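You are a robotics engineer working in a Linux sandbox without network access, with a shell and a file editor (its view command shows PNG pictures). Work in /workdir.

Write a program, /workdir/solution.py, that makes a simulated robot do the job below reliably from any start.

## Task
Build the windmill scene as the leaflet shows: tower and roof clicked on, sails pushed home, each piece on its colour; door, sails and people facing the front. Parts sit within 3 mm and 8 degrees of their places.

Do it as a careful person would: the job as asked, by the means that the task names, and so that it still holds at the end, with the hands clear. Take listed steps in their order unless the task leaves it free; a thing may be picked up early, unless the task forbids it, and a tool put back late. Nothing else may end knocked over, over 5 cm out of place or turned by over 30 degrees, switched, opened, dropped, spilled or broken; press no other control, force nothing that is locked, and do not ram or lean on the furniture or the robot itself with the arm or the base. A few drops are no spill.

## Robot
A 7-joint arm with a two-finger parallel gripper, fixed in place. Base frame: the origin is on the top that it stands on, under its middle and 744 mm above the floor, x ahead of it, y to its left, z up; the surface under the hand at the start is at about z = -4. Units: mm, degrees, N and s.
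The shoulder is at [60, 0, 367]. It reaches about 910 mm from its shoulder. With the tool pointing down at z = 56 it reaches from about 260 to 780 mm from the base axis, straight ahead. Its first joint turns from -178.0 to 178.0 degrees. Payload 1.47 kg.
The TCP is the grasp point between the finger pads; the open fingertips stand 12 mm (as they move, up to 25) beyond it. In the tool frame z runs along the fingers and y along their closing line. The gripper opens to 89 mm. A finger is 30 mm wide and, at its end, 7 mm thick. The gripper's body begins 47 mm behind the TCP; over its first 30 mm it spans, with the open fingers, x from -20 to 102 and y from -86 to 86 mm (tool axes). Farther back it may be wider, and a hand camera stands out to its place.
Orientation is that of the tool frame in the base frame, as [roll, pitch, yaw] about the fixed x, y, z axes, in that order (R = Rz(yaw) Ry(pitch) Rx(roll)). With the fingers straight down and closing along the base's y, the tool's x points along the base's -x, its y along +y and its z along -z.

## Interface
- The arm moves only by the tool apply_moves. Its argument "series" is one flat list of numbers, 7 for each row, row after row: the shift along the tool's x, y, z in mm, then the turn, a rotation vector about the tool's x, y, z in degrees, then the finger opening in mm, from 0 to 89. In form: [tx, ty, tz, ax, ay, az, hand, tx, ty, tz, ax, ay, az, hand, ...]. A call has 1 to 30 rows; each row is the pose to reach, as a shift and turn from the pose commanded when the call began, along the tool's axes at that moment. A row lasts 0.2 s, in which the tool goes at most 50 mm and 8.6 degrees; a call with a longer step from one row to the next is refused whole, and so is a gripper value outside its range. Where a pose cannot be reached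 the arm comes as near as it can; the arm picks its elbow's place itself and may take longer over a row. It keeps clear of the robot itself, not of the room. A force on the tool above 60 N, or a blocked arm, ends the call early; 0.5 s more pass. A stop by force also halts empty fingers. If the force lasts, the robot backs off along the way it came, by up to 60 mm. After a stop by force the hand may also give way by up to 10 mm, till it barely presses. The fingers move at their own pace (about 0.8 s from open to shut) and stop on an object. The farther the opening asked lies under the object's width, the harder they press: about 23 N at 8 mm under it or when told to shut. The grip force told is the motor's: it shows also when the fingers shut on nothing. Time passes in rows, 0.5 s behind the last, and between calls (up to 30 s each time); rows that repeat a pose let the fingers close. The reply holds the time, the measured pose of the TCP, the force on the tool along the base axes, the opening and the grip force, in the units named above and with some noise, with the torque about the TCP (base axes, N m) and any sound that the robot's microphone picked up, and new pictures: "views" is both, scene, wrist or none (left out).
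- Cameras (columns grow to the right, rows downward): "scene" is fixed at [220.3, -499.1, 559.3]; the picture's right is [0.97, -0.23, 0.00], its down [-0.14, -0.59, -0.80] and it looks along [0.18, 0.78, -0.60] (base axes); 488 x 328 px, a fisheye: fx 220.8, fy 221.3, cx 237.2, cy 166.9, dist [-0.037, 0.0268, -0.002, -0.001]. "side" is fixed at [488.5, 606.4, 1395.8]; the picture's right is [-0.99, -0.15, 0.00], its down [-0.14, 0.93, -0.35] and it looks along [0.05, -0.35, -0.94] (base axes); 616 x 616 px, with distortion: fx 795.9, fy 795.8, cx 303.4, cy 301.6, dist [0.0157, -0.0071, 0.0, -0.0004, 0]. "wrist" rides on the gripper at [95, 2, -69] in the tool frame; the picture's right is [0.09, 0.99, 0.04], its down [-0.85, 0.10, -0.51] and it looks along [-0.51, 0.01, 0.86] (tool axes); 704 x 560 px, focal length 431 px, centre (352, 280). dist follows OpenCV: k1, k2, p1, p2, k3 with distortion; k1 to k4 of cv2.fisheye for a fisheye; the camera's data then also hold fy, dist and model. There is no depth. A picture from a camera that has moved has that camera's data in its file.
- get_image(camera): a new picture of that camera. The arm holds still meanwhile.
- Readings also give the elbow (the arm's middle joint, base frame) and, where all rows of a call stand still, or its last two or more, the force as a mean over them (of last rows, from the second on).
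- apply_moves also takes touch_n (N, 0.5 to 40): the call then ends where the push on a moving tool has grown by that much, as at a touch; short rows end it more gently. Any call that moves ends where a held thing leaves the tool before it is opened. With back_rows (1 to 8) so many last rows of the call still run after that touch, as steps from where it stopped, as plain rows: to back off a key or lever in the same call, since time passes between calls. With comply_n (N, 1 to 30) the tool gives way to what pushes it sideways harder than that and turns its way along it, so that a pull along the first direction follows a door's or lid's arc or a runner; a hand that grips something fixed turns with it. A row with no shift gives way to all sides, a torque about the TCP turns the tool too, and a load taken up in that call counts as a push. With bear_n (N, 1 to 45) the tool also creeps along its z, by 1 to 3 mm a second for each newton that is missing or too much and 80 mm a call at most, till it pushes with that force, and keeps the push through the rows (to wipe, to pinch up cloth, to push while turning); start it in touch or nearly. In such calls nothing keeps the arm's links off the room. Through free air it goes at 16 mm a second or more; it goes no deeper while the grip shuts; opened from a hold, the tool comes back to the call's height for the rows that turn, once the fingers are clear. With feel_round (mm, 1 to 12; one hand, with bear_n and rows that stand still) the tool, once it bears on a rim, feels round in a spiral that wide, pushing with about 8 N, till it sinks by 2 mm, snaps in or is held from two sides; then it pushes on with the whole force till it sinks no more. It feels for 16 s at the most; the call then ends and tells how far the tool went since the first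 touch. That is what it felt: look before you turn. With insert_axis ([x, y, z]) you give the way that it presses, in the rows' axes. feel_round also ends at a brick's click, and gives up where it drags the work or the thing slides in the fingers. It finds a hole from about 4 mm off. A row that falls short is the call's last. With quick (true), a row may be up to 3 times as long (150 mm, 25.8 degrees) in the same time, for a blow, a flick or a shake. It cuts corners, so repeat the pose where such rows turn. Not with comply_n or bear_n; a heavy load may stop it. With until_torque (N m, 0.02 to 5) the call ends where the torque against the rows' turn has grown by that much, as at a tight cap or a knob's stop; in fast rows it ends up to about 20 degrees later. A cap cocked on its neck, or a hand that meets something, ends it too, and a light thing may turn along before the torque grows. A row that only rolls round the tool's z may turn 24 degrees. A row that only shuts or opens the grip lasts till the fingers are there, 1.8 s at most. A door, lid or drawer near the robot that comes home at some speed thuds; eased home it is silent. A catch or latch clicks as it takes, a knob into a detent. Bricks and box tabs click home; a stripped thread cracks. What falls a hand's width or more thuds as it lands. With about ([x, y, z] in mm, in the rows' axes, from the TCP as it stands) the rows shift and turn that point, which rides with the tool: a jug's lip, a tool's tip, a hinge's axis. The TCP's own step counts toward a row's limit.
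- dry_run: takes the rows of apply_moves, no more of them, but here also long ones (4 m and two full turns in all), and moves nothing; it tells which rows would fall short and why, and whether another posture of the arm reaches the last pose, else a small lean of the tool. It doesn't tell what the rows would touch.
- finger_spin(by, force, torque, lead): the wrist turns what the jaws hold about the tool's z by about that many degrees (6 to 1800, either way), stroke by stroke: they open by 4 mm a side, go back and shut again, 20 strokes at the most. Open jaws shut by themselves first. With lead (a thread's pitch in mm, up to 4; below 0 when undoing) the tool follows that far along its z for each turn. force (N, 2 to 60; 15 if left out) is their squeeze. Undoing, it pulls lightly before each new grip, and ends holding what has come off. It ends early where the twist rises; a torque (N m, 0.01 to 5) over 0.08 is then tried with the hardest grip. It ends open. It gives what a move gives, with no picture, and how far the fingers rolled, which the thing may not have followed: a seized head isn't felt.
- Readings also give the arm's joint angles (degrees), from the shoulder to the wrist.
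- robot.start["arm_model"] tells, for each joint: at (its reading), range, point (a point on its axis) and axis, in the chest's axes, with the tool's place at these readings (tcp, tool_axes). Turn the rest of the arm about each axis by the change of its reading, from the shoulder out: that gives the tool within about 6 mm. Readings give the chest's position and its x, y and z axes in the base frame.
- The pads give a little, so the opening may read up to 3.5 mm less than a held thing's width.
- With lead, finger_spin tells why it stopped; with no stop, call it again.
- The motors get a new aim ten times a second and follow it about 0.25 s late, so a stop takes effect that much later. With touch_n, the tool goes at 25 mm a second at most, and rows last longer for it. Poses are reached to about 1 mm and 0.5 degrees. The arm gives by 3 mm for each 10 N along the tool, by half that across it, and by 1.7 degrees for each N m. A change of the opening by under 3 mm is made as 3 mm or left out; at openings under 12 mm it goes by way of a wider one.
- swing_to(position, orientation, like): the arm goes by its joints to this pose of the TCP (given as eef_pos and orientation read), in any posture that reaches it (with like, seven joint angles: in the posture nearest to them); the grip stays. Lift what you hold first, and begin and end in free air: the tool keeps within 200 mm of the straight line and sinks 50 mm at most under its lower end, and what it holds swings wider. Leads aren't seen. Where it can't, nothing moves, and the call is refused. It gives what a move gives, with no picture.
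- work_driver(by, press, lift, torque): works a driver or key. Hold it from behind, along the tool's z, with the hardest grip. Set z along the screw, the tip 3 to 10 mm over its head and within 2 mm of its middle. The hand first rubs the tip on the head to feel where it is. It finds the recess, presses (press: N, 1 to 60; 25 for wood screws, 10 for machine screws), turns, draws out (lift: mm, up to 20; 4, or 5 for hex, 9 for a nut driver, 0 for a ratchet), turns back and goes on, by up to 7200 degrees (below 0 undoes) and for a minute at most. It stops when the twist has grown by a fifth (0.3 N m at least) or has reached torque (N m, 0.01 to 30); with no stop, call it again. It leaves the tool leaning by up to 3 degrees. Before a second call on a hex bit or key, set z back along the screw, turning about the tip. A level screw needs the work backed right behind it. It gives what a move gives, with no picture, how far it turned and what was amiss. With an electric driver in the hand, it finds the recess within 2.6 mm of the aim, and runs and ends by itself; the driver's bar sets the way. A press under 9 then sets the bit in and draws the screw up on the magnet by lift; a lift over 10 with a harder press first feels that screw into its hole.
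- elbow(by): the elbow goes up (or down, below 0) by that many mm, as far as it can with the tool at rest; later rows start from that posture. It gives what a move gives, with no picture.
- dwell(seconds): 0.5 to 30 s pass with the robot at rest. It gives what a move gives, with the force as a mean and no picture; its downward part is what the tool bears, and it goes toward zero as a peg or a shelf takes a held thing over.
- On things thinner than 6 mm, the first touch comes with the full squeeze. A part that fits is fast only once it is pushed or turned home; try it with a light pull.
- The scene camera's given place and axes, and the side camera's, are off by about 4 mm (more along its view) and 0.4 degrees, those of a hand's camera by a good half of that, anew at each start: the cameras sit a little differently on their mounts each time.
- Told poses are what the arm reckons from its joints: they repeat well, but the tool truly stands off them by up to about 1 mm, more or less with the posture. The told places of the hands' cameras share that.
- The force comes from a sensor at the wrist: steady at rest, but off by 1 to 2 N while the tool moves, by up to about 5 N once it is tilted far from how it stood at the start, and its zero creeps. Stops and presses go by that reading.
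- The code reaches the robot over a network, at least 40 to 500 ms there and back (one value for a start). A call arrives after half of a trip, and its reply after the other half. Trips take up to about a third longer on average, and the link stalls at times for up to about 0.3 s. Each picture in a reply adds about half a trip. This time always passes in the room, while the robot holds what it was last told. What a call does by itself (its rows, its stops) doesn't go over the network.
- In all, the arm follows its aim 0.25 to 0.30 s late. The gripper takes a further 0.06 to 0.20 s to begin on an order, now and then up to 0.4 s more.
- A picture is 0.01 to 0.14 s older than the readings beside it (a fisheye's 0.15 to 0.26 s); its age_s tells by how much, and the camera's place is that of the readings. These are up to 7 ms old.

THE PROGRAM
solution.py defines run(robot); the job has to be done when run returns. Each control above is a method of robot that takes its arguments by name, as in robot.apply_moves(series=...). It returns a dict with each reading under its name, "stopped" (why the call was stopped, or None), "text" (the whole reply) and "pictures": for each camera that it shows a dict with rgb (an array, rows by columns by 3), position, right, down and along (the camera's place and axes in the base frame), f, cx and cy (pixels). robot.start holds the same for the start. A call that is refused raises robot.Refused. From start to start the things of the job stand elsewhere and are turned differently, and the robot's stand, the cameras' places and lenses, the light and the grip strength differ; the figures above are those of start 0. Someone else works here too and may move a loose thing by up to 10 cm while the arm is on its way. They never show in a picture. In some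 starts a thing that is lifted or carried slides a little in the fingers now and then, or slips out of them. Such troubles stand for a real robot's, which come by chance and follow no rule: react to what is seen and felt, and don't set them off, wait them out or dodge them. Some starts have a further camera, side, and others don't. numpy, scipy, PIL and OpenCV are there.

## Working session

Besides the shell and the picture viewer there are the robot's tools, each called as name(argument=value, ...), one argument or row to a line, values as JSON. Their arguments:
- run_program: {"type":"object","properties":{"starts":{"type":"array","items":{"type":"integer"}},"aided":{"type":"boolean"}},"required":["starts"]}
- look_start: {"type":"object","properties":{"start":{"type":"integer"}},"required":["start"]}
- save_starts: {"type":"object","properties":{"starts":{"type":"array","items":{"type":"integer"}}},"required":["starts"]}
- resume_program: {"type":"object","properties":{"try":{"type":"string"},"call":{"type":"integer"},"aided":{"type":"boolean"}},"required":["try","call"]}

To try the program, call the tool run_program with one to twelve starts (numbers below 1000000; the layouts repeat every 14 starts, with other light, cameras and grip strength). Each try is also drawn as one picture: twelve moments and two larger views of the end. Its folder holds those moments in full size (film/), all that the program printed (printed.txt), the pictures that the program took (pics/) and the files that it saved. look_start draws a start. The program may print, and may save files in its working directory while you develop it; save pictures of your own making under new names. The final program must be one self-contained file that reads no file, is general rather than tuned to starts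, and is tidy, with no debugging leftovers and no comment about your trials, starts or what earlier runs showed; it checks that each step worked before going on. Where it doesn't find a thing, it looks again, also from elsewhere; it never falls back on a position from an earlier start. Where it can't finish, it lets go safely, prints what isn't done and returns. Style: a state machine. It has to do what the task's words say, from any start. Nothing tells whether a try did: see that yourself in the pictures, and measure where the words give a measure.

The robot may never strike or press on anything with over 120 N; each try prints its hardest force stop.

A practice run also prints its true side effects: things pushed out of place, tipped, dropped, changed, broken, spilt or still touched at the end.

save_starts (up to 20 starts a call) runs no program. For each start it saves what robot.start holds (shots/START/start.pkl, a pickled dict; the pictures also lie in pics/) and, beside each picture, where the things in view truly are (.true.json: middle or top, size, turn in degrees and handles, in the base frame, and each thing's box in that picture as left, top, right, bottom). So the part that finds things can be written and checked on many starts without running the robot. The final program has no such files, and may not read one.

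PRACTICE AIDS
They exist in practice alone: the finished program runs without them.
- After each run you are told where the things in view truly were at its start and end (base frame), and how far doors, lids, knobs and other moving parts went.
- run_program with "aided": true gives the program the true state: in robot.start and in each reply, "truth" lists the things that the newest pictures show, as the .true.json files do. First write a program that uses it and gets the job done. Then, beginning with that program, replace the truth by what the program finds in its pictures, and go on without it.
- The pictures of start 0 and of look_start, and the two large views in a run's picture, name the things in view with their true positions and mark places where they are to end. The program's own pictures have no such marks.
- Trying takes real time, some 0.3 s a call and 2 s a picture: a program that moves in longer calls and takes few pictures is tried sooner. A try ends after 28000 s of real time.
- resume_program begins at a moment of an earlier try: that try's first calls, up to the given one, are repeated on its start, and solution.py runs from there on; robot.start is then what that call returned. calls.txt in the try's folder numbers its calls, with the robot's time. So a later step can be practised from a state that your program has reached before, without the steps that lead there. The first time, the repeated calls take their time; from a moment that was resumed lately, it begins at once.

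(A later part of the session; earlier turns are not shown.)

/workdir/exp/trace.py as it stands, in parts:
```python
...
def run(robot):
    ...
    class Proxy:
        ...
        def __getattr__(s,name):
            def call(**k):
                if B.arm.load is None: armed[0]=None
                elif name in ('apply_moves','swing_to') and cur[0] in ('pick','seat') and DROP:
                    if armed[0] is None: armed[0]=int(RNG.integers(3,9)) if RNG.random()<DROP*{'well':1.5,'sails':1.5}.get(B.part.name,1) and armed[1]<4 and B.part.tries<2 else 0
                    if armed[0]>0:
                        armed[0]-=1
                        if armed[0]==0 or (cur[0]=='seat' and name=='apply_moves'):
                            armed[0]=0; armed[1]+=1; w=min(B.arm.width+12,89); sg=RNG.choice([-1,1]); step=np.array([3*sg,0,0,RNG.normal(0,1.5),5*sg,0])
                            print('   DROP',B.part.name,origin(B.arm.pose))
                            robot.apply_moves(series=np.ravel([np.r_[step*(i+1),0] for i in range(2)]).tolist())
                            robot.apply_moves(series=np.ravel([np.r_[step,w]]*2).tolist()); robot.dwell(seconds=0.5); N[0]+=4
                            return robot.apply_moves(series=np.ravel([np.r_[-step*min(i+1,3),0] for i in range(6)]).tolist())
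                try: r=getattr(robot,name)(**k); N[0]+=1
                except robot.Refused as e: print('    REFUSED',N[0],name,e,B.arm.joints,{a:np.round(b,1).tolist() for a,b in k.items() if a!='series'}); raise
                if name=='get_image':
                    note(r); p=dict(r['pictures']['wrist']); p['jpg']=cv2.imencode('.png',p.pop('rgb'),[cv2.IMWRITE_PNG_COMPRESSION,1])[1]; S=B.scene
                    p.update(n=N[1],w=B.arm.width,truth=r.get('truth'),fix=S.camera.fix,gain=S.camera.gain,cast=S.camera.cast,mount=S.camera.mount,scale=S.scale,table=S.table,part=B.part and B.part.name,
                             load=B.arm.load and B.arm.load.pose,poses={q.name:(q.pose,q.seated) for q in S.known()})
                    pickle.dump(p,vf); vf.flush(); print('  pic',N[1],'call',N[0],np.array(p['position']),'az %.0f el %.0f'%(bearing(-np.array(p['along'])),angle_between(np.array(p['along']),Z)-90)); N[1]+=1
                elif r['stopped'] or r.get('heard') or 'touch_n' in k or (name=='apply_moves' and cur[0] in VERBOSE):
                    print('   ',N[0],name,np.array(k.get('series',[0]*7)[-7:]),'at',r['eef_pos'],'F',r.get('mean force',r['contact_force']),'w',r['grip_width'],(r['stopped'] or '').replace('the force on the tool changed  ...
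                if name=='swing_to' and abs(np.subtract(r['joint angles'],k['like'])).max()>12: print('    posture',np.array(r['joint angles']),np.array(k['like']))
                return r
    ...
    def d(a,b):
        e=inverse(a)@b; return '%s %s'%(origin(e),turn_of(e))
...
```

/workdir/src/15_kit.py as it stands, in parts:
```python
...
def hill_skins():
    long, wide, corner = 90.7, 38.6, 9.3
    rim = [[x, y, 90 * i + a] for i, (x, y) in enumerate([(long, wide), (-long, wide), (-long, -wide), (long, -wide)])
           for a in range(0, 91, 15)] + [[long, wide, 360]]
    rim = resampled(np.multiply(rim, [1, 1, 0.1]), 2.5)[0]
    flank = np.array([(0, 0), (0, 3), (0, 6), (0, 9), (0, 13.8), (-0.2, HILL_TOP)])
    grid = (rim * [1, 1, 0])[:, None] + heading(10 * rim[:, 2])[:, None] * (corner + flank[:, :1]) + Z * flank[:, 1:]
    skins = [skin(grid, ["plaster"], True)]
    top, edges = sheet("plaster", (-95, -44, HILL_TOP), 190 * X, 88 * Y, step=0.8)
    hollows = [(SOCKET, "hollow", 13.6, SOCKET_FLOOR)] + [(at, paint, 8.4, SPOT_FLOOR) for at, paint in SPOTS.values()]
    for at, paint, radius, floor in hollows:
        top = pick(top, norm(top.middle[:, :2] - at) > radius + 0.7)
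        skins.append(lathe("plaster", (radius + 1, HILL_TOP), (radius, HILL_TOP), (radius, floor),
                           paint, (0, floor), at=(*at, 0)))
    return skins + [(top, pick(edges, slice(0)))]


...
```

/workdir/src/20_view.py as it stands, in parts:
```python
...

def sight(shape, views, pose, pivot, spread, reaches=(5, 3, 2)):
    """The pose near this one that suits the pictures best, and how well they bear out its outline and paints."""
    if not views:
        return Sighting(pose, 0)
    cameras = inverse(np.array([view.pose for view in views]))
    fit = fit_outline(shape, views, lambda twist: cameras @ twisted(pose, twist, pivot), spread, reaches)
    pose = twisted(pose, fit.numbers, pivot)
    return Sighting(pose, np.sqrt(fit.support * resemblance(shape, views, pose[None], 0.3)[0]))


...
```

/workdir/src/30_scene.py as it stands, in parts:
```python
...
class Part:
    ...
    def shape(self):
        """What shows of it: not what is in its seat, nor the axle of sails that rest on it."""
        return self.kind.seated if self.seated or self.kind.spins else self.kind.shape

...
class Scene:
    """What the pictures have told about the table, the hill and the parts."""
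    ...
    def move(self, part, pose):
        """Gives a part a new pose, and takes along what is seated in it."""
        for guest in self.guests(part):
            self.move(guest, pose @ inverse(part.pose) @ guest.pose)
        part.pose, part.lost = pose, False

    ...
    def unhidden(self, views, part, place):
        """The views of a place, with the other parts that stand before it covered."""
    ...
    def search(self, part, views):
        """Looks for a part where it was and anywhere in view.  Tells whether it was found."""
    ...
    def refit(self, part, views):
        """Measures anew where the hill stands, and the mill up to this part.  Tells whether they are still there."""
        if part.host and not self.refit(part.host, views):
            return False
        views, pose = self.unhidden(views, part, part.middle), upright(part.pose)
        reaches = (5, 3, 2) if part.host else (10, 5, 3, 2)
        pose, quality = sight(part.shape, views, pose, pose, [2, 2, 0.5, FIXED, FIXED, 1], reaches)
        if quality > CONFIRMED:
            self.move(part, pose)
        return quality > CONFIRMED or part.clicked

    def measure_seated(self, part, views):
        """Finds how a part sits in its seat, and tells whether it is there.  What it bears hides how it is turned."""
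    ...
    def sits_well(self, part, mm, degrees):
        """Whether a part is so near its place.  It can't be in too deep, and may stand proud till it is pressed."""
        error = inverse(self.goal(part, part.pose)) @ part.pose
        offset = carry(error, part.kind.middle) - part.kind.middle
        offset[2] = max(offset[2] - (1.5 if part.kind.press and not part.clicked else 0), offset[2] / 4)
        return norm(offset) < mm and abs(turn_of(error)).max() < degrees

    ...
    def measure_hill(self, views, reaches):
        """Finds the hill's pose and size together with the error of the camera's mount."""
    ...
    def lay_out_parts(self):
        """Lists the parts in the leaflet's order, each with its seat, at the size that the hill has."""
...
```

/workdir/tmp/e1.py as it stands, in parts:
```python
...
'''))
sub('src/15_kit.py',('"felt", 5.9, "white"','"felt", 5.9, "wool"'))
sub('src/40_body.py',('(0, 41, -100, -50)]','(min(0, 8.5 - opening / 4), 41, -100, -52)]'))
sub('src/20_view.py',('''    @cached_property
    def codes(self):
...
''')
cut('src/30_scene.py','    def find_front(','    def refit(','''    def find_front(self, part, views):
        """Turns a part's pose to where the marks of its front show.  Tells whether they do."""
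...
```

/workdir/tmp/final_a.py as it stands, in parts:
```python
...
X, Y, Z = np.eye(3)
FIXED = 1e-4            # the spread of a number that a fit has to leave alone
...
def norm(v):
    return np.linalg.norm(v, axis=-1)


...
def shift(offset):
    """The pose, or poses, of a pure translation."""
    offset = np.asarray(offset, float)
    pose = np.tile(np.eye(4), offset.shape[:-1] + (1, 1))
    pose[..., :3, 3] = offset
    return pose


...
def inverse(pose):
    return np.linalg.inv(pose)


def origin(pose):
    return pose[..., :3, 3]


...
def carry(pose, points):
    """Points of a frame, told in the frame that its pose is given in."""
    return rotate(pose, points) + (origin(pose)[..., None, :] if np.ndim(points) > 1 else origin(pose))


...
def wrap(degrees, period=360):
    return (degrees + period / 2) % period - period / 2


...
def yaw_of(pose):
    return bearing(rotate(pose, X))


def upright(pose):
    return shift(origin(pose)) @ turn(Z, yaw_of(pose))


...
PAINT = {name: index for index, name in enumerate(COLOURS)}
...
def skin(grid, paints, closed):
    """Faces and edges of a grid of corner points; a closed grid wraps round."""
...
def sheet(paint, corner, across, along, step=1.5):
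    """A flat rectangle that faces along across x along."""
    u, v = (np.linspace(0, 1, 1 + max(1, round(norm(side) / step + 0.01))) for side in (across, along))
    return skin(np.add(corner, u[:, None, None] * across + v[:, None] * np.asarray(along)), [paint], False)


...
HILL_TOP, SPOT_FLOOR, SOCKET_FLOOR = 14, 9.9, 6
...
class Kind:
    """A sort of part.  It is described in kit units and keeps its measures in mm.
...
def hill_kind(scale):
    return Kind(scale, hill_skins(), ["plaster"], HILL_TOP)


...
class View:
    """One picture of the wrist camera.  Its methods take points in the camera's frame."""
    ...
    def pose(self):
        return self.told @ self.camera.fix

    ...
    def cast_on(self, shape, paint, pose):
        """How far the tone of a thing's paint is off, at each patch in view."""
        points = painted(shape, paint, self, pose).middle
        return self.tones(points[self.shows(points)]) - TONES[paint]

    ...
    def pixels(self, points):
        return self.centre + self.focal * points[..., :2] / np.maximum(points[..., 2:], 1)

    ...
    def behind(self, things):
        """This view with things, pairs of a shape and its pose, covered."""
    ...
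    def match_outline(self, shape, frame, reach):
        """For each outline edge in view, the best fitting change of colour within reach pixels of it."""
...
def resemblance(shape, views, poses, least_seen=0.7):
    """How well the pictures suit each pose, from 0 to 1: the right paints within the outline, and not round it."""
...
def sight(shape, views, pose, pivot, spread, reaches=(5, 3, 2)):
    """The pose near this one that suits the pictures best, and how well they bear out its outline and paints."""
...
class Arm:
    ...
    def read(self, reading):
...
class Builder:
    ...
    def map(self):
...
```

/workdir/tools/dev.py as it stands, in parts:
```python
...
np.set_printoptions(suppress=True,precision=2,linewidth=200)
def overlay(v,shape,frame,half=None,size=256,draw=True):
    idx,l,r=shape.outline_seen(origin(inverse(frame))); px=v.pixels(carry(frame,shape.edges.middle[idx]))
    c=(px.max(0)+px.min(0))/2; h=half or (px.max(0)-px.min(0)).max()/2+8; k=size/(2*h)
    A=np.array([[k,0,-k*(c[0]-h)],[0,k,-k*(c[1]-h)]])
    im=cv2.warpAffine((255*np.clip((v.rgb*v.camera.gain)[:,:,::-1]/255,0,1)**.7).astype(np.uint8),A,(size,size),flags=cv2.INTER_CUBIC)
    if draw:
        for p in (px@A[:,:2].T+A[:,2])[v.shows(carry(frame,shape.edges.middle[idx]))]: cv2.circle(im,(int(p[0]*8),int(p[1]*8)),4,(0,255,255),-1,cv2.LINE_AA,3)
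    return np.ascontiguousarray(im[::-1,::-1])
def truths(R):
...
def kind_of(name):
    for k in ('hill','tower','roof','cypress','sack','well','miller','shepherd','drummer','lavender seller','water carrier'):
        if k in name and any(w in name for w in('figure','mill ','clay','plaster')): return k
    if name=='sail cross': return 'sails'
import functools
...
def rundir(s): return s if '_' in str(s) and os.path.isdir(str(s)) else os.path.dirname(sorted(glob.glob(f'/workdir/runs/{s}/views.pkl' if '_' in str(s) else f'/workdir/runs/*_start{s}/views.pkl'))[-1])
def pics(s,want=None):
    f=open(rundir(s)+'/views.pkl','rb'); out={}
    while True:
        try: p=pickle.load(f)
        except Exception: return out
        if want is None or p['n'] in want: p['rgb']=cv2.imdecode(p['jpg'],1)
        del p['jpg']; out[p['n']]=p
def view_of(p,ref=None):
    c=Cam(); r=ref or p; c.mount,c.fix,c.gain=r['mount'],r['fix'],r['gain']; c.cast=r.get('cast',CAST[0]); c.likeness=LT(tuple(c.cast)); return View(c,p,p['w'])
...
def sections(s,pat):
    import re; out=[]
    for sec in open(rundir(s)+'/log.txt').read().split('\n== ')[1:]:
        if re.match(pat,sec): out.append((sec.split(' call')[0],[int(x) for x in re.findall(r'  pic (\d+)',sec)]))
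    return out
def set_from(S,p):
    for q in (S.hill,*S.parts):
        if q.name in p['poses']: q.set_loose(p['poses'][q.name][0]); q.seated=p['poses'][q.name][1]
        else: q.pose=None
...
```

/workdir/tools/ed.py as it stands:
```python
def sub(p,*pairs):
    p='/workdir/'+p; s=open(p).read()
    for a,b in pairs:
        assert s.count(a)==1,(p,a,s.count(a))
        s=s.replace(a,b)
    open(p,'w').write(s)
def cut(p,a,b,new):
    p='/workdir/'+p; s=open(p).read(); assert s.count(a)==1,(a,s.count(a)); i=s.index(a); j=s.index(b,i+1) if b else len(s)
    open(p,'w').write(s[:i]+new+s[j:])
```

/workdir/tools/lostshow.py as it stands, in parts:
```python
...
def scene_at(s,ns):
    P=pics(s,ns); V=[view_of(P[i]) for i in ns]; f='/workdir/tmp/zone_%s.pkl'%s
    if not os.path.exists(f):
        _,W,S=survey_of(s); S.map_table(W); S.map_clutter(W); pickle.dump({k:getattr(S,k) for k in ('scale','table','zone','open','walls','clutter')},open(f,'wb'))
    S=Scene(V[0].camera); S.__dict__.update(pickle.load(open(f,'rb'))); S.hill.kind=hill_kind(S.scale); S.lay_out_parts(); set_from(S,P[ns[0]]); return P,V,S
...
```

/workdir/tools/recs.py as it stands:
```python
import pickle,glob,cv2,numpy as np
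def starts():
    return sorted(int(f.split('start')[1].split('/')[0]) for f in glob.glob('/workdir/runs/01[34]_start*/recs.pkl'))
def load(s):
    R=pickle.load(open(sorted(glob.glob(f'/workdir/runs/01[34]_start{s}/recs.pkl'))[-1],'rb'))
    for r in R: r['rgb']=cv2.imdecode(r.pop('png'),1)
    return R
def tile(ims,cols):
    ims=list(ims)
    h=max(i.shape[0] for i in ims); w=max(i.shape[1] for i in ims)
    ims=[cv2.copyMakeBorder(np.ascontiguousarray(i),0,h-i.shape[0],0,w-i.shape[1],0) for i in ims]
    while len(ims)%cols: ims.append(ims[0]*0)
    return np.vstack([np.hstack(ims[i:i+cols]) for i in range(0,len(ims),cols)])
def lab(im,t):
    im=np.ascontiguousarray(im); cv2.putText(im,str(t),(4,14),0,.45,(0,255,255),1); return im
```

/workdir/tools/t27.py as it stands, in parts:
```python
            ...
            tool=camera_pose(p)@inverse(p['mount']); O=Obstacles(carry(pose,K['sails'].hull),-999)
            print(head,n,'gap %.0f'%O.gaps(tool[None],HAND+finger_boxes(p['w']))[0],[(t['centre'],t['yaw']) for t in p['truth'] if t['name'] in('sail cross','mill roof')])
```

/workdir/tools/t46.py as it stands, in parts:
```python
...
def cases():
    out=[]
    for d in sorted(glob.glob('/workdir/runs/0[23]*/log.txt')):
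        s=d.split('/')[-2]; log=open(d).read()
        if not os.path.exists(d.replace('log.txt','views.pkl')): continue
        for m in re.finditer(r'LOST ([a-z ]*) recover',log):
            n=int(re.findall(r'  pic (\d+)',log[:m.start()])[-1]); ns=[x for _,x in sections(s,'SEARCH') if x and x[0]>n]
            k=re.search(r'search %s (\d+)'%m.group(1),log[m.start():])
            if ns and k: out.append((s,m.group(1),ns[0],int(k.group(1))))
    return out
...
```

```bash
cd /workdir && python - <<'E'
import re,glob,numpy as np
R=[]
for f in glob.glob('runs/02[2-9]_*/log.txt')+glob.glob('runs/03[0147]_*/log.txt'):
    st=''; pic=0
    for l in open(f):
        if l.startswith('=='): st=l.split(' call')[0][3:]
        if l.startswith('  pic'): pic=int(l.split()[1])
        m=re.match(r'\s+refit hill (\d+) q ([\d.]+) \[(.*?)\].*ERR \[(.*?)\]',l)
        if m and float(m[2])>0.3: R.append((f.split('/')[1],st,pic,float(m[2]),np.array(m[3].split(),float),np.array(m[4].split(),float)))
z=np.array([r[4][2] for r in R]); print(len(R),np.percentile(abs(z),[50,90,99,99.9]))
for r in sorted(R,key=lambda r:-abs(r[4][2]))[:8]: print(*r)
E
cd tools && python - <<'E'
from lostshow import *
P,V,S=scene_at('037_start134',[111,112]); h=S.hill; before=h.pose.copy(); S.refit(h,V); print(origin(h.pose)-origin(before))
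W=S.unhidden(V,h,h.middle)
ims=[overlay(v,h.shape,inverse(v.pose)@h.pose,half=350,size=700) for v in W]
cv2.imwrite('../tmp/a.png',np.hstack(ims))
print([np.median(v.cast_on(h.shape,PAINT['plaster'],before),0) for v in W],S.camera.cast)
E
```

```text
2685 [0.2    0.7    1.916  5.4632]
023_start66 CHECK miller 110 0.49 [-0.1 -1.2  6. ] [-1.3  1.9  7. ]
025_start107 CHECK miller 170 0.48 [-0.1 -1.   5.8] [0.3 0.6 7.1]
023_start66 REVIEW miller 114 0.57 [ 0.1  0.8 -5.6] [-0.8  1.2  1.5]
025_start107 REVIEW miller 174 0.61 [-0.3  0.7 -5.4] [1.1 0.4 1.7]
030_start45 CHECK miller 111 0.51 [-1.6 -1.2  5.3] [-0.2  0.9  6.6]
037_start129 CHECK miller 120 0.51 [-0.1 -0.5  5.2] [-0.4  0.1  6.8]
037_start134 CHECK miller 112 0.54 [-1.3 -1.2  5.1] [0.5 1.1 7.1]
022_start88 CHECK miller 111 0.64 [-0.1 -0.3  5. ] [ 0.2 -0.4  6.3]
[-1.78  1.78  5.74]
[array([-0.12, -0.03,  0.05], dtype=float32), array([-0.21, -0.02,  0.05], dtype=float32)] [ 0.12 -0.02  0.04]
```

View /workdir/tmp/a.png

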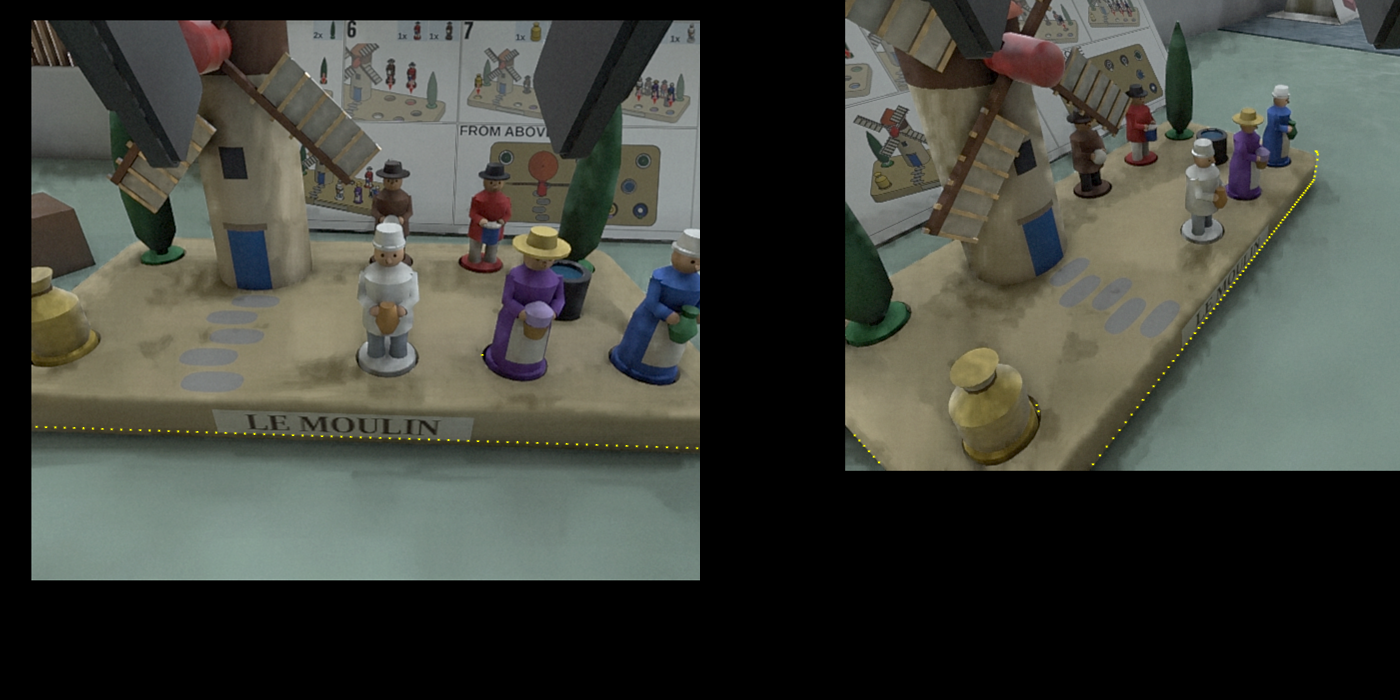

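```bash
cd /workdir/tools && python - <<'E'
from dev import *
ims=[]; seen=set()
for d in sorted(glob.glob('/workdir/runs/0[23]*/views.pkl'))[::-1]:
    s=d.split('/')[-2]; L=int(s.split('start')[1])%14
    if L in seen or s[:3] in('032','033'): continue
    sec=sections(s,'CHECK lavender')
    if not sec: continue
    n=sec[0][1][0]; P=pics(s,[n]); v=view_of(P[n]); ref=P[sec[0][1][-1]+1]; pose=ref['poses']['hill'][0]; sc=ref['scale']; seen.add(L)
    x,z=np.meshgrid(np.arange(-45,45,1/6),np.arange(17,-3,-1/6)); pts=np.stack([x,0*x-47.9,z],-1)*sc
    px=v.pixels(carry(inverse(v.pose)@pose,pts.reshape(-1,3))).reshape(*x.shape,2)
    im=cv2.remap(v.rgb,np.float32(px),None,cv2.INTER_CUBIC)*v.camera.gain
    print(L,s,np.percentile(im[(abs(x)<22)&(abs(z-7)<3)],75,axis=0).round(),np.median(im[(abs(x)>32)&(abs(z-7)<3)],0).round(),end=' | ')
    im=np.ascontiguousarray((255*np.clip(im/255,0,1)**.55).astype(np.uint8)[:,:,::-1])
    for xx in range(-40,41,10): cv2.line(im,(int((xx+45)*6),0),(int((xx+45)*6),8),(0,255,255))
    for zz in (0,5,10,14): cv2.line(im,(85,int((17-zz)*6)),(105,int((17-zz)*6)),(0,255,255))
    ims.append(im)
ims+=[0*ims[0]]*(len(ims)%2)
cv2.imwrite('../tmp/a.png',np.hstack([np.vstack(ims[::2]),np.vstack(ims[1::2])]))
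E
```

```text
8 037_start134 [61. 64. 53.] [47. 44. 28.] | 6 037_start132 [90. 93. 72.] [72. 67. 40.] | 5 037_start131 [79. 86. 70.] [65. 64. 41.] | 3 037_start129 [59. 63. 50.] [42. 40. 26.] | 0 034_start56 [53. 56. 50.] [39. 38. 27.] | 1 031_start57 [93. 96. 83.] [0. 0. 0.] | 13 031_start55 [55. 54. 38.] [41. 36. 19.] | 12 031_start54 [59. 67. 50.] [45. 46. 26.] | 11 031_start53 [101. 107.  97.] [79. 75. 52.] | 10 031_start52 [58. 61. 52.] [44. 41. 26.] | 9 030_start51 [58. 65. 50.] [45. 45. 26.] | 4 030_start116 [54. 59. 48.] [37. 36. 25.] | 2 030_start114 [87. 93. 79.] [70. 67. 44.] | 7 029_start49 [108. 114.  93.] [88. 82. 54.] | 
```

View /workdir/tmp/a.png

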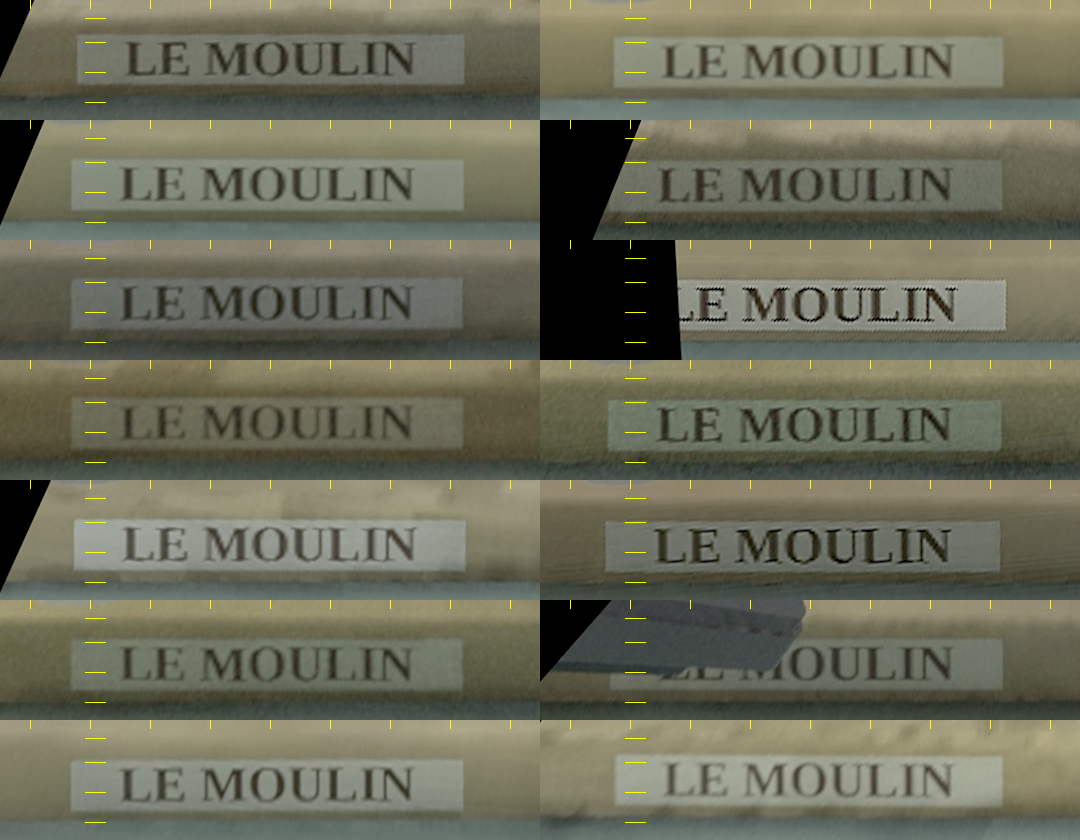

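```bash
cd /workdir/tools && cat > t61.py <<'E'
import dev
from dev import *
from multiprocessing import Pool
cv2.setNumThreads(1)
plain=hill_skins
def labelled(): return plain()+[sheet("linen",(-32.5,-48.1,2.3),65*X,8.4*Z)]
def one(s):
    secs=sections(s,'CHECK (miller|lavender|water|sack|well|shepherd)|REVIEW')
    if not secs: return []
    P=pics(s,{n for _,ns in secs for n in ns[:4]}); out=[]; S=None
    for name,ns in secs:
        ns=ns[:4 if name.startswith('REV') else 2]
        if len(ns)<2: continue
        V=[view_of(P[i]) for i in ns]; T=[t for t in truths([P[i] for i in ns]) if 'hill' in t['name']]
        if not T: continue
        if S is None:
            S=Scene(V[0].camera); S.scale,S.table=P[ns[0]]['scale'],P[ns[0]]['table']; S.lay_out_parts()
            K=[Kind(S.scale,f(),["plaster"],HILL_TOP) for f in (plain,labelled)]; S.hill.kind=K[0]
        set_from(S,P[ns[0]]); W=S.unhidden(V,S.hill,S.hill.middle); pose=upright(S.hill.pose); row=[]
        if abs(pose[2,3]-S.table)>3: pose[2,3]=S.table
        for k,z,re in ((0,.5,(10,5,3,2)),(1,.5,(10,5,3,2)),(1,FIXED,(10,5,3,2)),(0,FIXED,(10,5,3,2)),(1,.5,(5,3,2))):
            p,q=sight(K[k].shape,W,pose,pose,[2,2,z,FIXED,FIXED,1],re)
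            row.append([*(carry(p,7*S.scale*Z)-T[0]['centre']),wrap(yaw_of(p)-T[0]['yaw']),q])
        out.append((s,name,row))
    return out
if __name__=='__main__':
    runs=[d.split('/')[-2] for d in sorted(glob.glob('/workdir/runs/0[23]*/views.pkl')) if d.split('/')[-2][:3] not in('020','021','032','033')]
    with Pool(2) as pool: R=sum(pool.map(one,runs,1),[])
    pickle.dump(R,open('../tmp/t61.pkl','wb')); A=np.array([r[2] for r in R]); print(len(R))
    for k in range(A.shape[1]):
        a=A[:,k]; print(k,'xy',np.percentile(norm(a[:,:2]),[50,90,99,100]),'z',np.percentile(a[:,2],[0,1,50,99,100]),'yaw',np.percentile(abs(a[:,3]),[99,100]),'q',np.percentile(a[:,4],[0,1,50]))
E
timeout 570 python t61.py
```

```text
444
0 xy [0.85 1.54 2.74 3.37] z [-1.8  -1.33  0.3   5.33  6.31] yaw [0.91 1.01] q [0.42 0.45 0.63]
1 xy [0.82 1.48 2.6  2.86] z [-2.54 -1.36  0.4   2.7   4.23] yaw [0.87 1.05] q [0.4  0.46 0.63]
2 xy [0.87 1.62 2.75 3.34] z [-1.75 -1.38  0.1   2.91  3.32] yaw [1.07 1.51] q [0.39 0.41 0.62]
3 xy [0.88 1.64 3.28 4.14] z [-1.75 -1.38  0.1   2.91  3.32] yaw [0.97 1.35] q [0.32 0.43 0.61]
4 xy [0.82 1.46 2.39 3.15] z [-3.83 -1.36  0.4   2.7   3.4 ] yaw [0.88 1.05] q [0.39 0.45 0.63]
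```

```bash
cd /workdir/tools && sed -i 's/if abs(pose\[2,3\]-S.table)>3: pose\[2,3\]=S.table/pose[2,3]=S.table/; s/for k,z,re in (.*):$/for k,z,re in ((0,.5,(10,5,3,2)),(1,.5,(10,5,3,2)),(1,FIXED,(10,5,3,2)),(1,.05,(10,5,3,2))):/' t61.py && timeout 570 python t61.py && python - <<'E'
import pickle,numpy as np
np.set_printoptions(precision=1,suppress=True)
R=pickle.load(open('../tmp/t61.pkl','rb'))
for r in sorted(R,key=lambda r:-np.linalg.norm(r[2][1][:3]))[:6]: print(r[0],r[1],*np.array(r[2])[1:3,:3])
E
```

```text
444
0 xy [0.86 1.56 2.79 3.28] z [-1.76 -1.33  0.3   5.15  6.08] yaw [0.91 1.02] q [0.42 0.45 0.63]
1 xy [0.83 1.48 2.6  2.82] z [-2.56 -1.34  0.41  2.69  4.26] yaw [0.87 1.05] q [0.41 0.46 0.63]
2 xy [0.87 1.58 2.56 3.02] z [-1.06 -1.06  0.13  2.72  2.72] yaw [1.   1.44] q [0.39 0.42 0.62]
3 xy [0.84 1.52 2.49 3.  ] z [-2.45 -1.13  0.25  2.71  4.23] yaw [0.87 1.08] q [0.4  0.45 0.63]
030_start111 CHECK sack [-0.3  1.4  4.3] [ 1.4 -0.2  1.5]
031_start52 CHECK lavender seller [ 2.3  0.9 -2.6] [ 1.5  2.  -1. ]
031_start52 CHECK miller [ 2.6  1.  -1.8] [ 2.1  1.5 -1. ]
029_start48 CHECK miller [ 1.3 -0.1  3. ] [ 1.1 -0.3  2.7]
031_start52 CHECK water carrier [ 1.4  2.4 -1.6] [ 0.7  2.6 -1. ]
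029_start48 CHECK sack [ 1.  -1.5  2.6] [ 1.1 -1.4  2.7]
```

```bash
cd /workdir/tools && sed -i 's/(-32.5,-48.1,2.3),65\*X/(-32.5,-49,2.8),65*X/; s/for k,z,re in (.*):$/for k,z,re in ((1,.5,(10,5,3,2)),(1,FIXED,(10,5,3,2))):/' t61.py && timeout 300 python t61.py; cat > t62.py <<'E'
import dev
from dev import *
from t61 import plain,labelled
from multiprocessing import Pool
def one(s):
    log=open(rundir(s)+'/log.txt').read(); n=log.split('   hill ')[0].count('  pic '); ns=sections(s,'MAP') or [(0,[int(x) for x in __import__('re').findall(r'  pic (\d+)',log.split('\n== ')[0])])]
    ns=ns[0][1][n:]; P=pics(s,ns); T=[t for t in truths([P[i] for i in ns]) if 'hill' in t['name']]; row=[]
    if not T: return
    for f in (plain,labelled):
        dev.hill_skins=f; V=[view_of(P[i]) for i in ns]
        for v in V: v.camera=V[0].camera
        S=Scene(V[0].camera); S.scale,S.table=P[ns[0]]['scale'],P[ns[0]]['table']; S.hill.kind=hill_kind(S.scale); S.lay_out_parts(); set_from(S,P[ns[0]])
        q=S.measure_hill(V,(10,5,3,2)); row.append([*(carry(S.hill.pose,7*S.scale*Z)-T[0]['centre']),100*S.scale,q])
    return row
if __name__=='__main__':
    runs=[d.split('/')[-2] for d in sorted(glob.glob('/workdir/runs/03[017]*/views.pkl')+glob.glob('/workdir/runs/02[23]*/views.pkl'))]
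    with Pool(2) as pool: A=np.array([r for r in pool.map(one,runs,1) if r])
    print(len(A),'mean',A.mean(0),'sd',A[...,:3].std(0),'diff',abs(A[:,1]-A[:,0]).max(0),sep='\n')
E
timeout 270 python t62.py
```

```text
444
0 xy [0.91 1.87 2.69 3.51] z [-2.12 -1.55  0.31  3.1   4.83] yaw [0.94 1.12] q [0.43 0.45 0.63]
1 xy [0.96 1.87 2.77 3.59] z [-1.06 -1.06  0.13  2.72  2.72] yaw [1.06 1.83] q [0.33 0.43 0.62]
36
mean
[[  0.09  -0.04   0.15 173.14   0.65]
 [  0.1   -0.04   0.21 173.1    0.63]]
sd
[[0.47 0.49 0.85]
 [0.48 0.49 0.85]]
diff
[0.05 0.08 0.3  0.47 0.03]
```

```bash
cd /workdir/tools && sed -i 's/(-32.5,-49,2.8),65\*X/(-32.5,-48.1,2.3),65*X/' t61.py && timeout 270 python t62.py | tail -1; cat > t63.py <<'E'
from lostshow import *
import json
for s,ns,idx,off in (('134',[111,112],[342,343],(-2,-2,0)),):
    P,V,S=scene_at('037_start'+s,ns); F=sorted(glob.glob(f'/workdir/runs/036_start{s}/pics/*wrist.png'),key=lambda f:int(f.split('/')[-1].split('_')[0]))
    S.move(S.hill,shift(off)@S.hill.pose); b=S.hill.pose.copy(); m=S.parts[-1]
    W=[View(V[0].camera,dict(json.load(open(F[i][:-3]+'json')),rgb=cv2.imread(F[i])[:,:,::-1].copy()),89) for i in idx]
    print(S.refit(S.hill,W),origin(S.hill.pose)-origin(b),S.measure_seated(m,W),S.sits_well(m,2.6,4))
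# false alarms while seating
import re
for f in sorted(glob.glob('/workdir/runs/0[23]*/log.txt')):
    s=f.split('/')[-2]; log=open(f).read()
    if s[:3] in('020','021','032','033') or not os.path.exists(f.replace('log.txt','views.pkl')): continue
    for m in re.finditer('LOST hill confirm_host',log):
        st=re.findall(r'== (\w+) ([a-z ]+) call',log[:m.start()])[-1]; n=int(re.findall(r'  pic (\d+)',log[:m.start()])[-1])
        P,V,S=scene_at(s,[n]); p=[q for q in S.parts if q.name==st[1]][0]
        if P[n]['load'] is not None: V=[V[0].behind([(p.kind.shape,V[0].tool@P[n]['load'])])]
        Q=[round(float(sight(q.shape,S.unhidden(V,q,q.middle),upright(q.pose),q.pose,[2,2,.5,FIXED,FIXED,1],(5,3,2) if q.host else (10,5,3,2)).quality),2) for q in (S.hill,*S.parts[:2]) if q is S.hill or q.seated]
        t=[t for t in P[n]['truth'] or [] if 'hill' in t['name']]
        print(s[1:].replace('_start','/'),*st,n,Q,t and round(norm((S.hill.middle-t[0]['centre'])[:2])),end=' | ')
E
sed -i "s/^def overlay(/_lay=Scene.lay_out_parts\ndef _lay2(S): _lay(S); S.parts[2].name='sails'\nScene.lay_out_parts=_lay2\ndef overlay(/" dev.py; python t63.py | head -1; cd .. && python - <<'E'
import sys; sys.path.insert(0,'tools')
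from ed import sub
sub('src/15_kit.py',('''    skins = [skin(grid, ["plaster"], True)]
''','''    label = sheet("linen", (-32.5, -wide - corner - 0.2, 2.3), 65 * X, 8.4 * Z)
    skins = [skin(grid, ["plaster"], True), label]
'''))
E
cd tools; python t63.py
```

```text
[0.07 0.08 0.48 0.76 0.03]
True [-2.13  2.03  6.54] False True
True [-0.68  0.62  1.37] True True
25/103 SEAT roof 35 [0.26, 0.0] 1 | 29/48 SEAT right cypress 113 [0.22, 0.0, 0.0] 2 | 29/51 SEAT water carrier 139 [0.08, 0.0, 0.0] 14 | 30/117 SEAT roof 35 [0.16, 0.0] 0 | 31/55 SEAT right cypress 76 [0.19, 0.0, 0.0] 1 | 37/131 SEAT roof 35 [0.23, 0.0] 1 | 
```

```bash
cd /workdir/tools
python - <<'E'
from lostshow import *
ims=[]
for s,n,name in (('030_start117',35,'roof'),('029_start48',113,'right cypress'),('031_start55',76,'right cypress')):
    P,V,S=scene_at(s,[n]); p=[q for q in S.parts if q.name==name][0]; V=[V[0].behind([(p.kind.shape,V[0].tool@P[n]['load'])])]; h=S.hill
    v=S.unhidden(V,h,h.middle)[0]; m=v.match_outline(h.shape,inverse(v.pose)@h.pose,2)
    print(s,'edge px',m.length.sum().round(),'merit',(m.length@m.merit/m.length.sum()).round(2),'resemblance',resemblance(h.shape,[v],h.pose[None],0.3),resemblance(h.shape,[v],h.pose[None],0.01))
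    im=overlay(v,h.shape,inverse(v.pose)@h.pose,half=330,size=430); ims.append(im)
cv2.imwrite('../tmp/a.png',np.hstack(ims))
E
python - <<'E'
from t62 import *
runs=[d.split('/')[-2] for d in sorted(glob.glob('/workdir/runs/03[017]*/views.pkl')+glob.glob('/workdir/runs/02[2-9]*/views.pkl'))]
with Pool(2) as pool: R=[(int(s.split('start')[1])%14,r) for s,r in zip(runs,pool.map(one,runs,1)) if r]
L=np.array([r[0] for r in R]); A=np.array([r[1] for r in R])[...,3]
D=np.vstack([A[L==l]-np.median(A[L==l]) for l in set(L)]); print(len(D),D.mean(0),D.std(0),abs(D).max(0))
E
```

```text
030_start117 edge px 169.0 merit 0.87 resemblance [0.07] [1.]
029_start48 edge px 151.0 merit 0.31 resemblance [0.14] [0.96]
031_start55 edge px 123.0 merit 0.82 resemblance [0.1] [0.9]
60 [ 0.04 -0.01] [0.44 0.47] [1.74 1.77]
```

View /workdir/tmp/a.png

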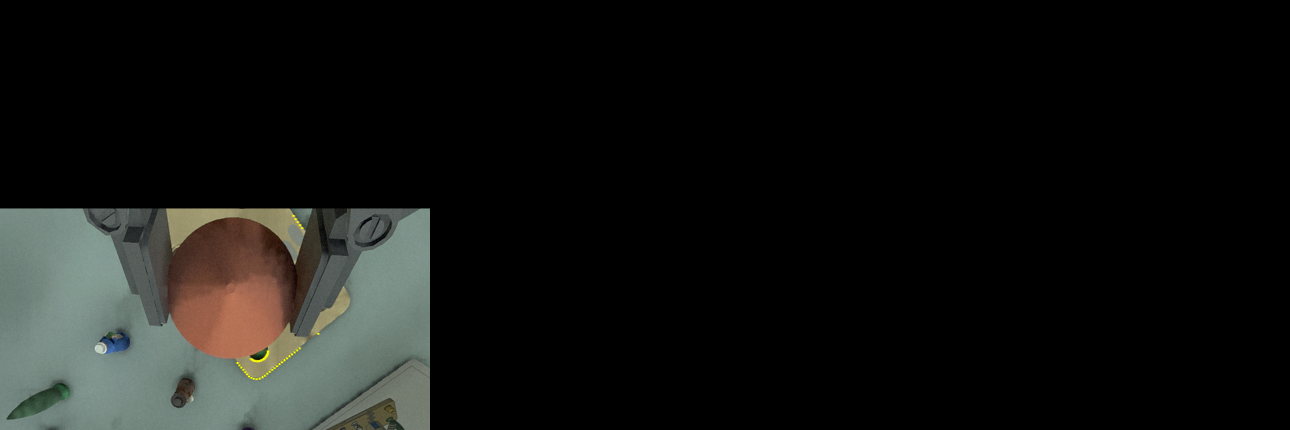

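```bash
cd /workdir && python - <<'E'
import sys; sys.path.insert(0,'tools')
from ed import sub
sub('src/20_view.py',('def sight(shape, views, pose, pivot, spread, reaches=(5, 3, 2)):','def sight(shape, views, pose, pivot, spread, reaches=(5, 3, 2), least_seen=0.3):'),('pose[None], 0.3)[0]','pose[None], least_seen)[0]'))
sub('src/30_scene.py',('''        reaches = (5, 3, 2) if part.host else (10, 5, 3, 2)
        pose, quality = sight(part.shape, views, pose, pose, [2, 2, 0.5, FIXED, FIXED, 1], reaches)
''','''        reaches, least_seen = ((5, 3, 2), 0.3) if part.host else ((10, 5, 3, 2), 0.06)
        pose, quality = sight(part.shape, views, pose, pose, [2, 2, 0.5, FIXED, FIXED, 1], reaches, least_seen)
'''))
import itertools
C=[l.split()[-1][0] for l in open('runs/036_start129/calls.txt')]
n=0; out=[]
for k,g in itertools.groupby(C):
    m=len(list(g)); n+=m
    if k=='a' and m>=4: out.append(f'{n}:{m}')
print(' '.join(out[:40]))
E
ls runs/036_start129/pics | grep wrist.png | sed 's/_wrist.png//' | sort -n | sed -n 38,130p | tr '\n' ' '
```

```text
58:5 65:4 83:5 105:17 123:9 153:5 163:5 176:5 190:10 210:12 229:4 277:5 299:16 312:5 329:13 350:20 364:13 378:13 392:13 406:13 424:17 437:12 447:4 497:5 542:40 583:5 600:13 617:16 657:39 687:5 700:5 725:5 744:13 768:5 779:6 796:5 805:5 828:5 840:7 868:5
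171 175 184 187 196 198 201 209 211 225 227 231 247 249 253 256 260 274 276 278 280 282 285 287 289 291 293 295 297 304 307 310 320 322 342 345 348 355 357 372 394 409 423 438 453 471 487 501 503 505 507 509 511 513 515 517 519 521 523 528 530 534 537 541 549 551 596 599 602 606 609 612 616 618 621 625 627 630 638 640 654 672 715 717 720 724 727 730 735 738 749 751 761 
```

```bash
cd /workdir && python - <<'E'
import cv2,numpy as np
T=[]
for n in (322,342,345,348,355,357,372,487,551,596,599,602,606,618,627,630,638,640):
    im=cv2.imread(f'runs/036_start129/pics/{n:03d}_wrist.png'); im=(255*(im/255.)**0.6).astype(np.uint8)[::-1,::-1]; im=cv2.resize(im,(290,230),interpolation=cv2.INTER_AREA); cv2.putText(im,str(n),(5,18),0,0.6,(0,255,255),2); T.append(im)
cv2.imwrite('tmp/a.png',np.vstack([np.hstack(T[i:i+6]) for i in (0,6,12)]))
E
```

```text
(no output)
```

View /workdir/tmp/a.png

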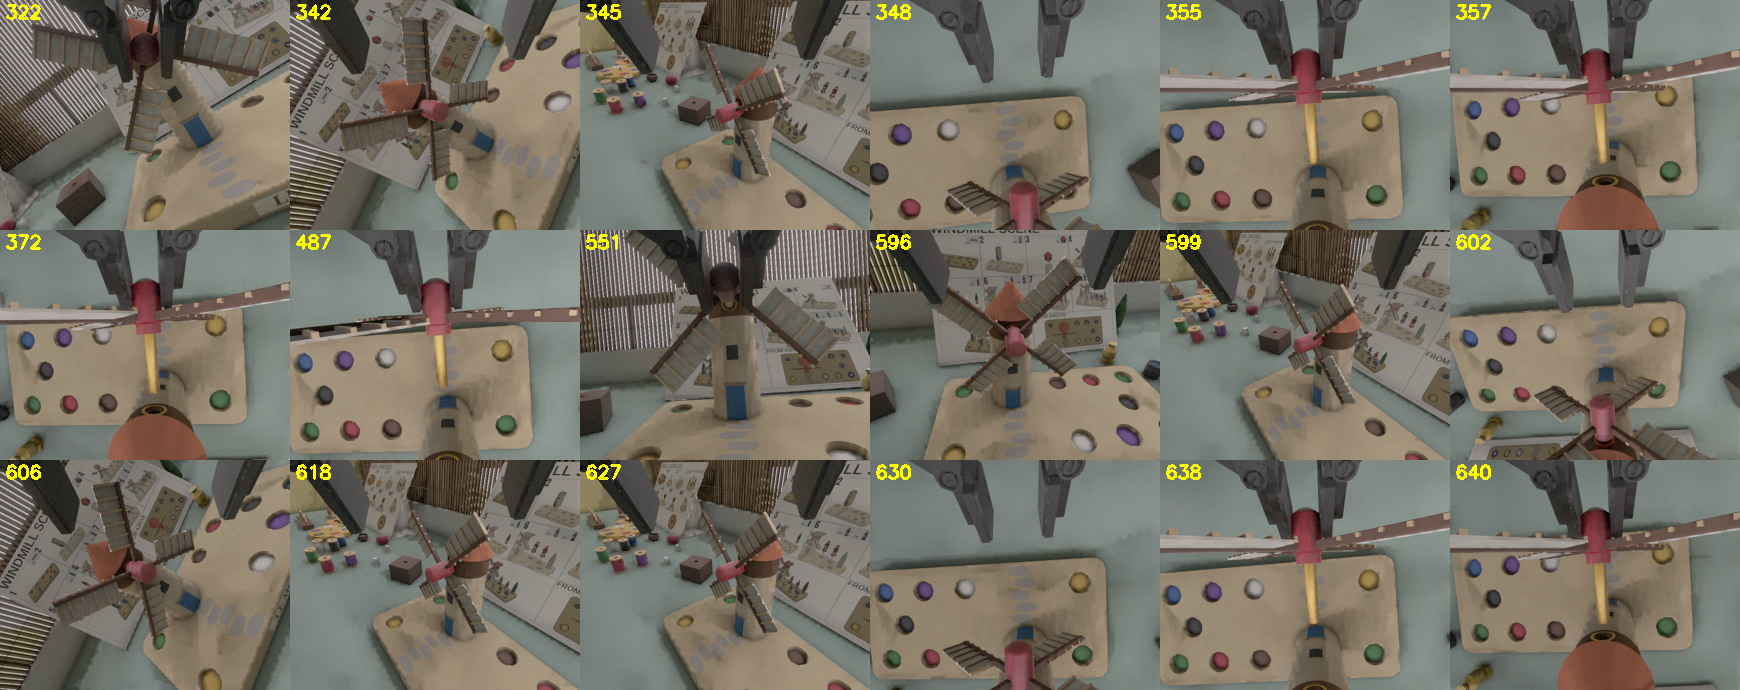

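```bash
cd /workdir && python - <<'E'
import re,glob,numpy as np
n=0; Z=[]
for f in sorted(glob.glob('runs/02[2-9]_*/log.txt')+glob.glob('runs/03[0147]_*/log.txt')):
    secs=open(f).read().split('\n== '); n+=1
    for i,s in enumerate(secs[:-1]):
        if s.startswith('CHECK sails'):
            m=re.search(r'SITS sails \w+ \[(.*?)\] \[(.*?)\]',s)
            if m and secs[i-1].startswith('SEAT'): Z.append(float(m[1].split()[2]))
            if m and secs[i+1].startswith('PICK sails'): print(f.split('/')[1],m[0])
print(n,np.sort(Z)[[0,len(Z)//2]],np.sort(Z)[-8:])
E
grep -A34 "SEAT sails" runs/037_start129/log.txt | grep -E "apply|SITS" | cut -c1-135 | sed 's/apply_moves//; s/stopped in//' | tail -17
```

```text
025_start108 SITS sails False [-0.5 -0.9  5.7] [ 2.  -0.7 -0.5]
61 [-0.6  0. ] [1.2 1.2 1.5 2.  2.2 2.2 2.3 5.7]
    198  [-27.   -0.8  27.6  -0.4  -0.5   0.    0. ] at [560.1, 176.6, 158.9] F [-0.07, 0.23, 0.55] w 19.6  
    200  [-7.4 -0.2  7.  -0.1  0.1 -0.1  0. ] at [566.2, 168.5, 159.8] F [-0.42, 0.26, 0.89] w 19.6  
    201  [-11.4  -0.   11.3  -0.   -0.    0.    0. ] at [569.6, 164.2, 158.7] F [-0.2, 0.5, 0.9] w 19.6  row 12: t
    202  [-0.  0.  0. -0. -0.  0.  0.] at [569.6, 164.2, 158.7] F [-0.3, 0.51, 0.83] w 19.6  
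    203  [ 1.4  0.4 -0.8 -0.  -0.   0.   0. ] at [569.4, 165.7, 158.7] F [-0.2, 0.1, 1.0] w 19.6  
    204  [-11.4  -0.   11.3  -0.   -0.    0.    0. ] at [569.7, 164.2, 158.7] F [-0.6, 0.4, 1.1] w 19.6  row 6: to
    205  [-0.  0. -0. -0. -0.  0.  0.] at [569.8, 164.2, 158.7] F [-0.28, 0.35, 1.0] w 19.6  
    206  [ 1.   0.5 -1.1 -0.  -0.   0.   0. ] at [569.1, 165.7, 159.5] F [-0.2, 0.5, 0.8] w 19.6  
    207  [-11.4  -0.   11.3  -0.   -0.    0.    0. ] at [569.8, 165.0, 159.0] F [-0.6, -0.1, 1.0] w 19.6  row 4: t
    208  [-0.  0. -0. -0. -0.  0.  0.] at [569.7, 165.2, 158.9] F [-0.4, 0.19, 0.84] w 19.6  
    209  [ 1.1 -0.1 -1.  -0.  -0.   0.   0. ] at [568.9, 166.6, 159.1] F [0.1, 0.2, 1.0] w 19.6  
    210  [-11.4  -0.   11.3  -0.   -0.    0.    0. ] at [569.8, 164.9, 158.5] F [0.0, 0.0, 0.9] w 19.6  row 6: tou
    211  [ 5.1  0.  -5.  -0.  -0.   0.   0. ] at [565.5, 171.1, 159.1] F [-0.6, -0.1, 0.6] w 19.6  
    212  [ 5.4 -0.8 -6.  -0.  -0.   0.   0. ] at [559.4, 176.9, 158.8] F [-0.22, 0.33, 0.8] w 19.6  
```

```bash
cd /workdir/tools && python - <<'E'
from dev import *
import re
R=[]
for d in sorted(glob.glob('/workdir/runs/02[2-9]*/views.pkl')+glob.glob('/workdir/runs/03[0147]*/views.pkl')):
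    s=d.split('/')[-2]; sec=sections(s,'REVIEW')
    if not sec: continue
    P=pics(s,[]); T={t['name']:t for t in truths([P[i] for i in sec[-1][1]])}
    if 'sail cross' not in T or 'mill roof' not in T: continue
    sc=P[sec[-1][1][0]]['scale']; e=np.subtract(T['sail cross']['centre'],T['mill roof']['centre']); m=re.findall(r'SITS sails \w+ \[(.*?)\]',open(rundir(s)+'/log.txt').read())
    if norm(e)<50: R.append((round(norm(e[:2])-14.6*sc,1),float(m[-1].split()[2])))
R=np.array(sorted(R)); print(len(R),R[:,0],R[-8:,1],T['sail cross']['centre'])
E
```

```text
55 [-0.5 -0.4 -0.4 -0.3 -0.3 -0.2 -0.2 -0.   0.  -0.   0.   0.2  0.2  0.3  0.3  0.3  0.4  0.4  0.5  0.5  0.5  0.5  0.5  0.6  0.6  0.6  0.6  0.7  0.7  0.7  0.7  0.7  0.7  0.8  0.8  0.8  0.8  0.8  0.9
  0.9  0.9  1.   1.   1.   1.1  1.1  1.3  1.4  1.5  1.5  1.9  2.1  2.2  2.9  3. ] [0.3 0.3 0.7 1.  1.5 1.8 1.7 2.1] [386.0, 392.0, 139.0]
```

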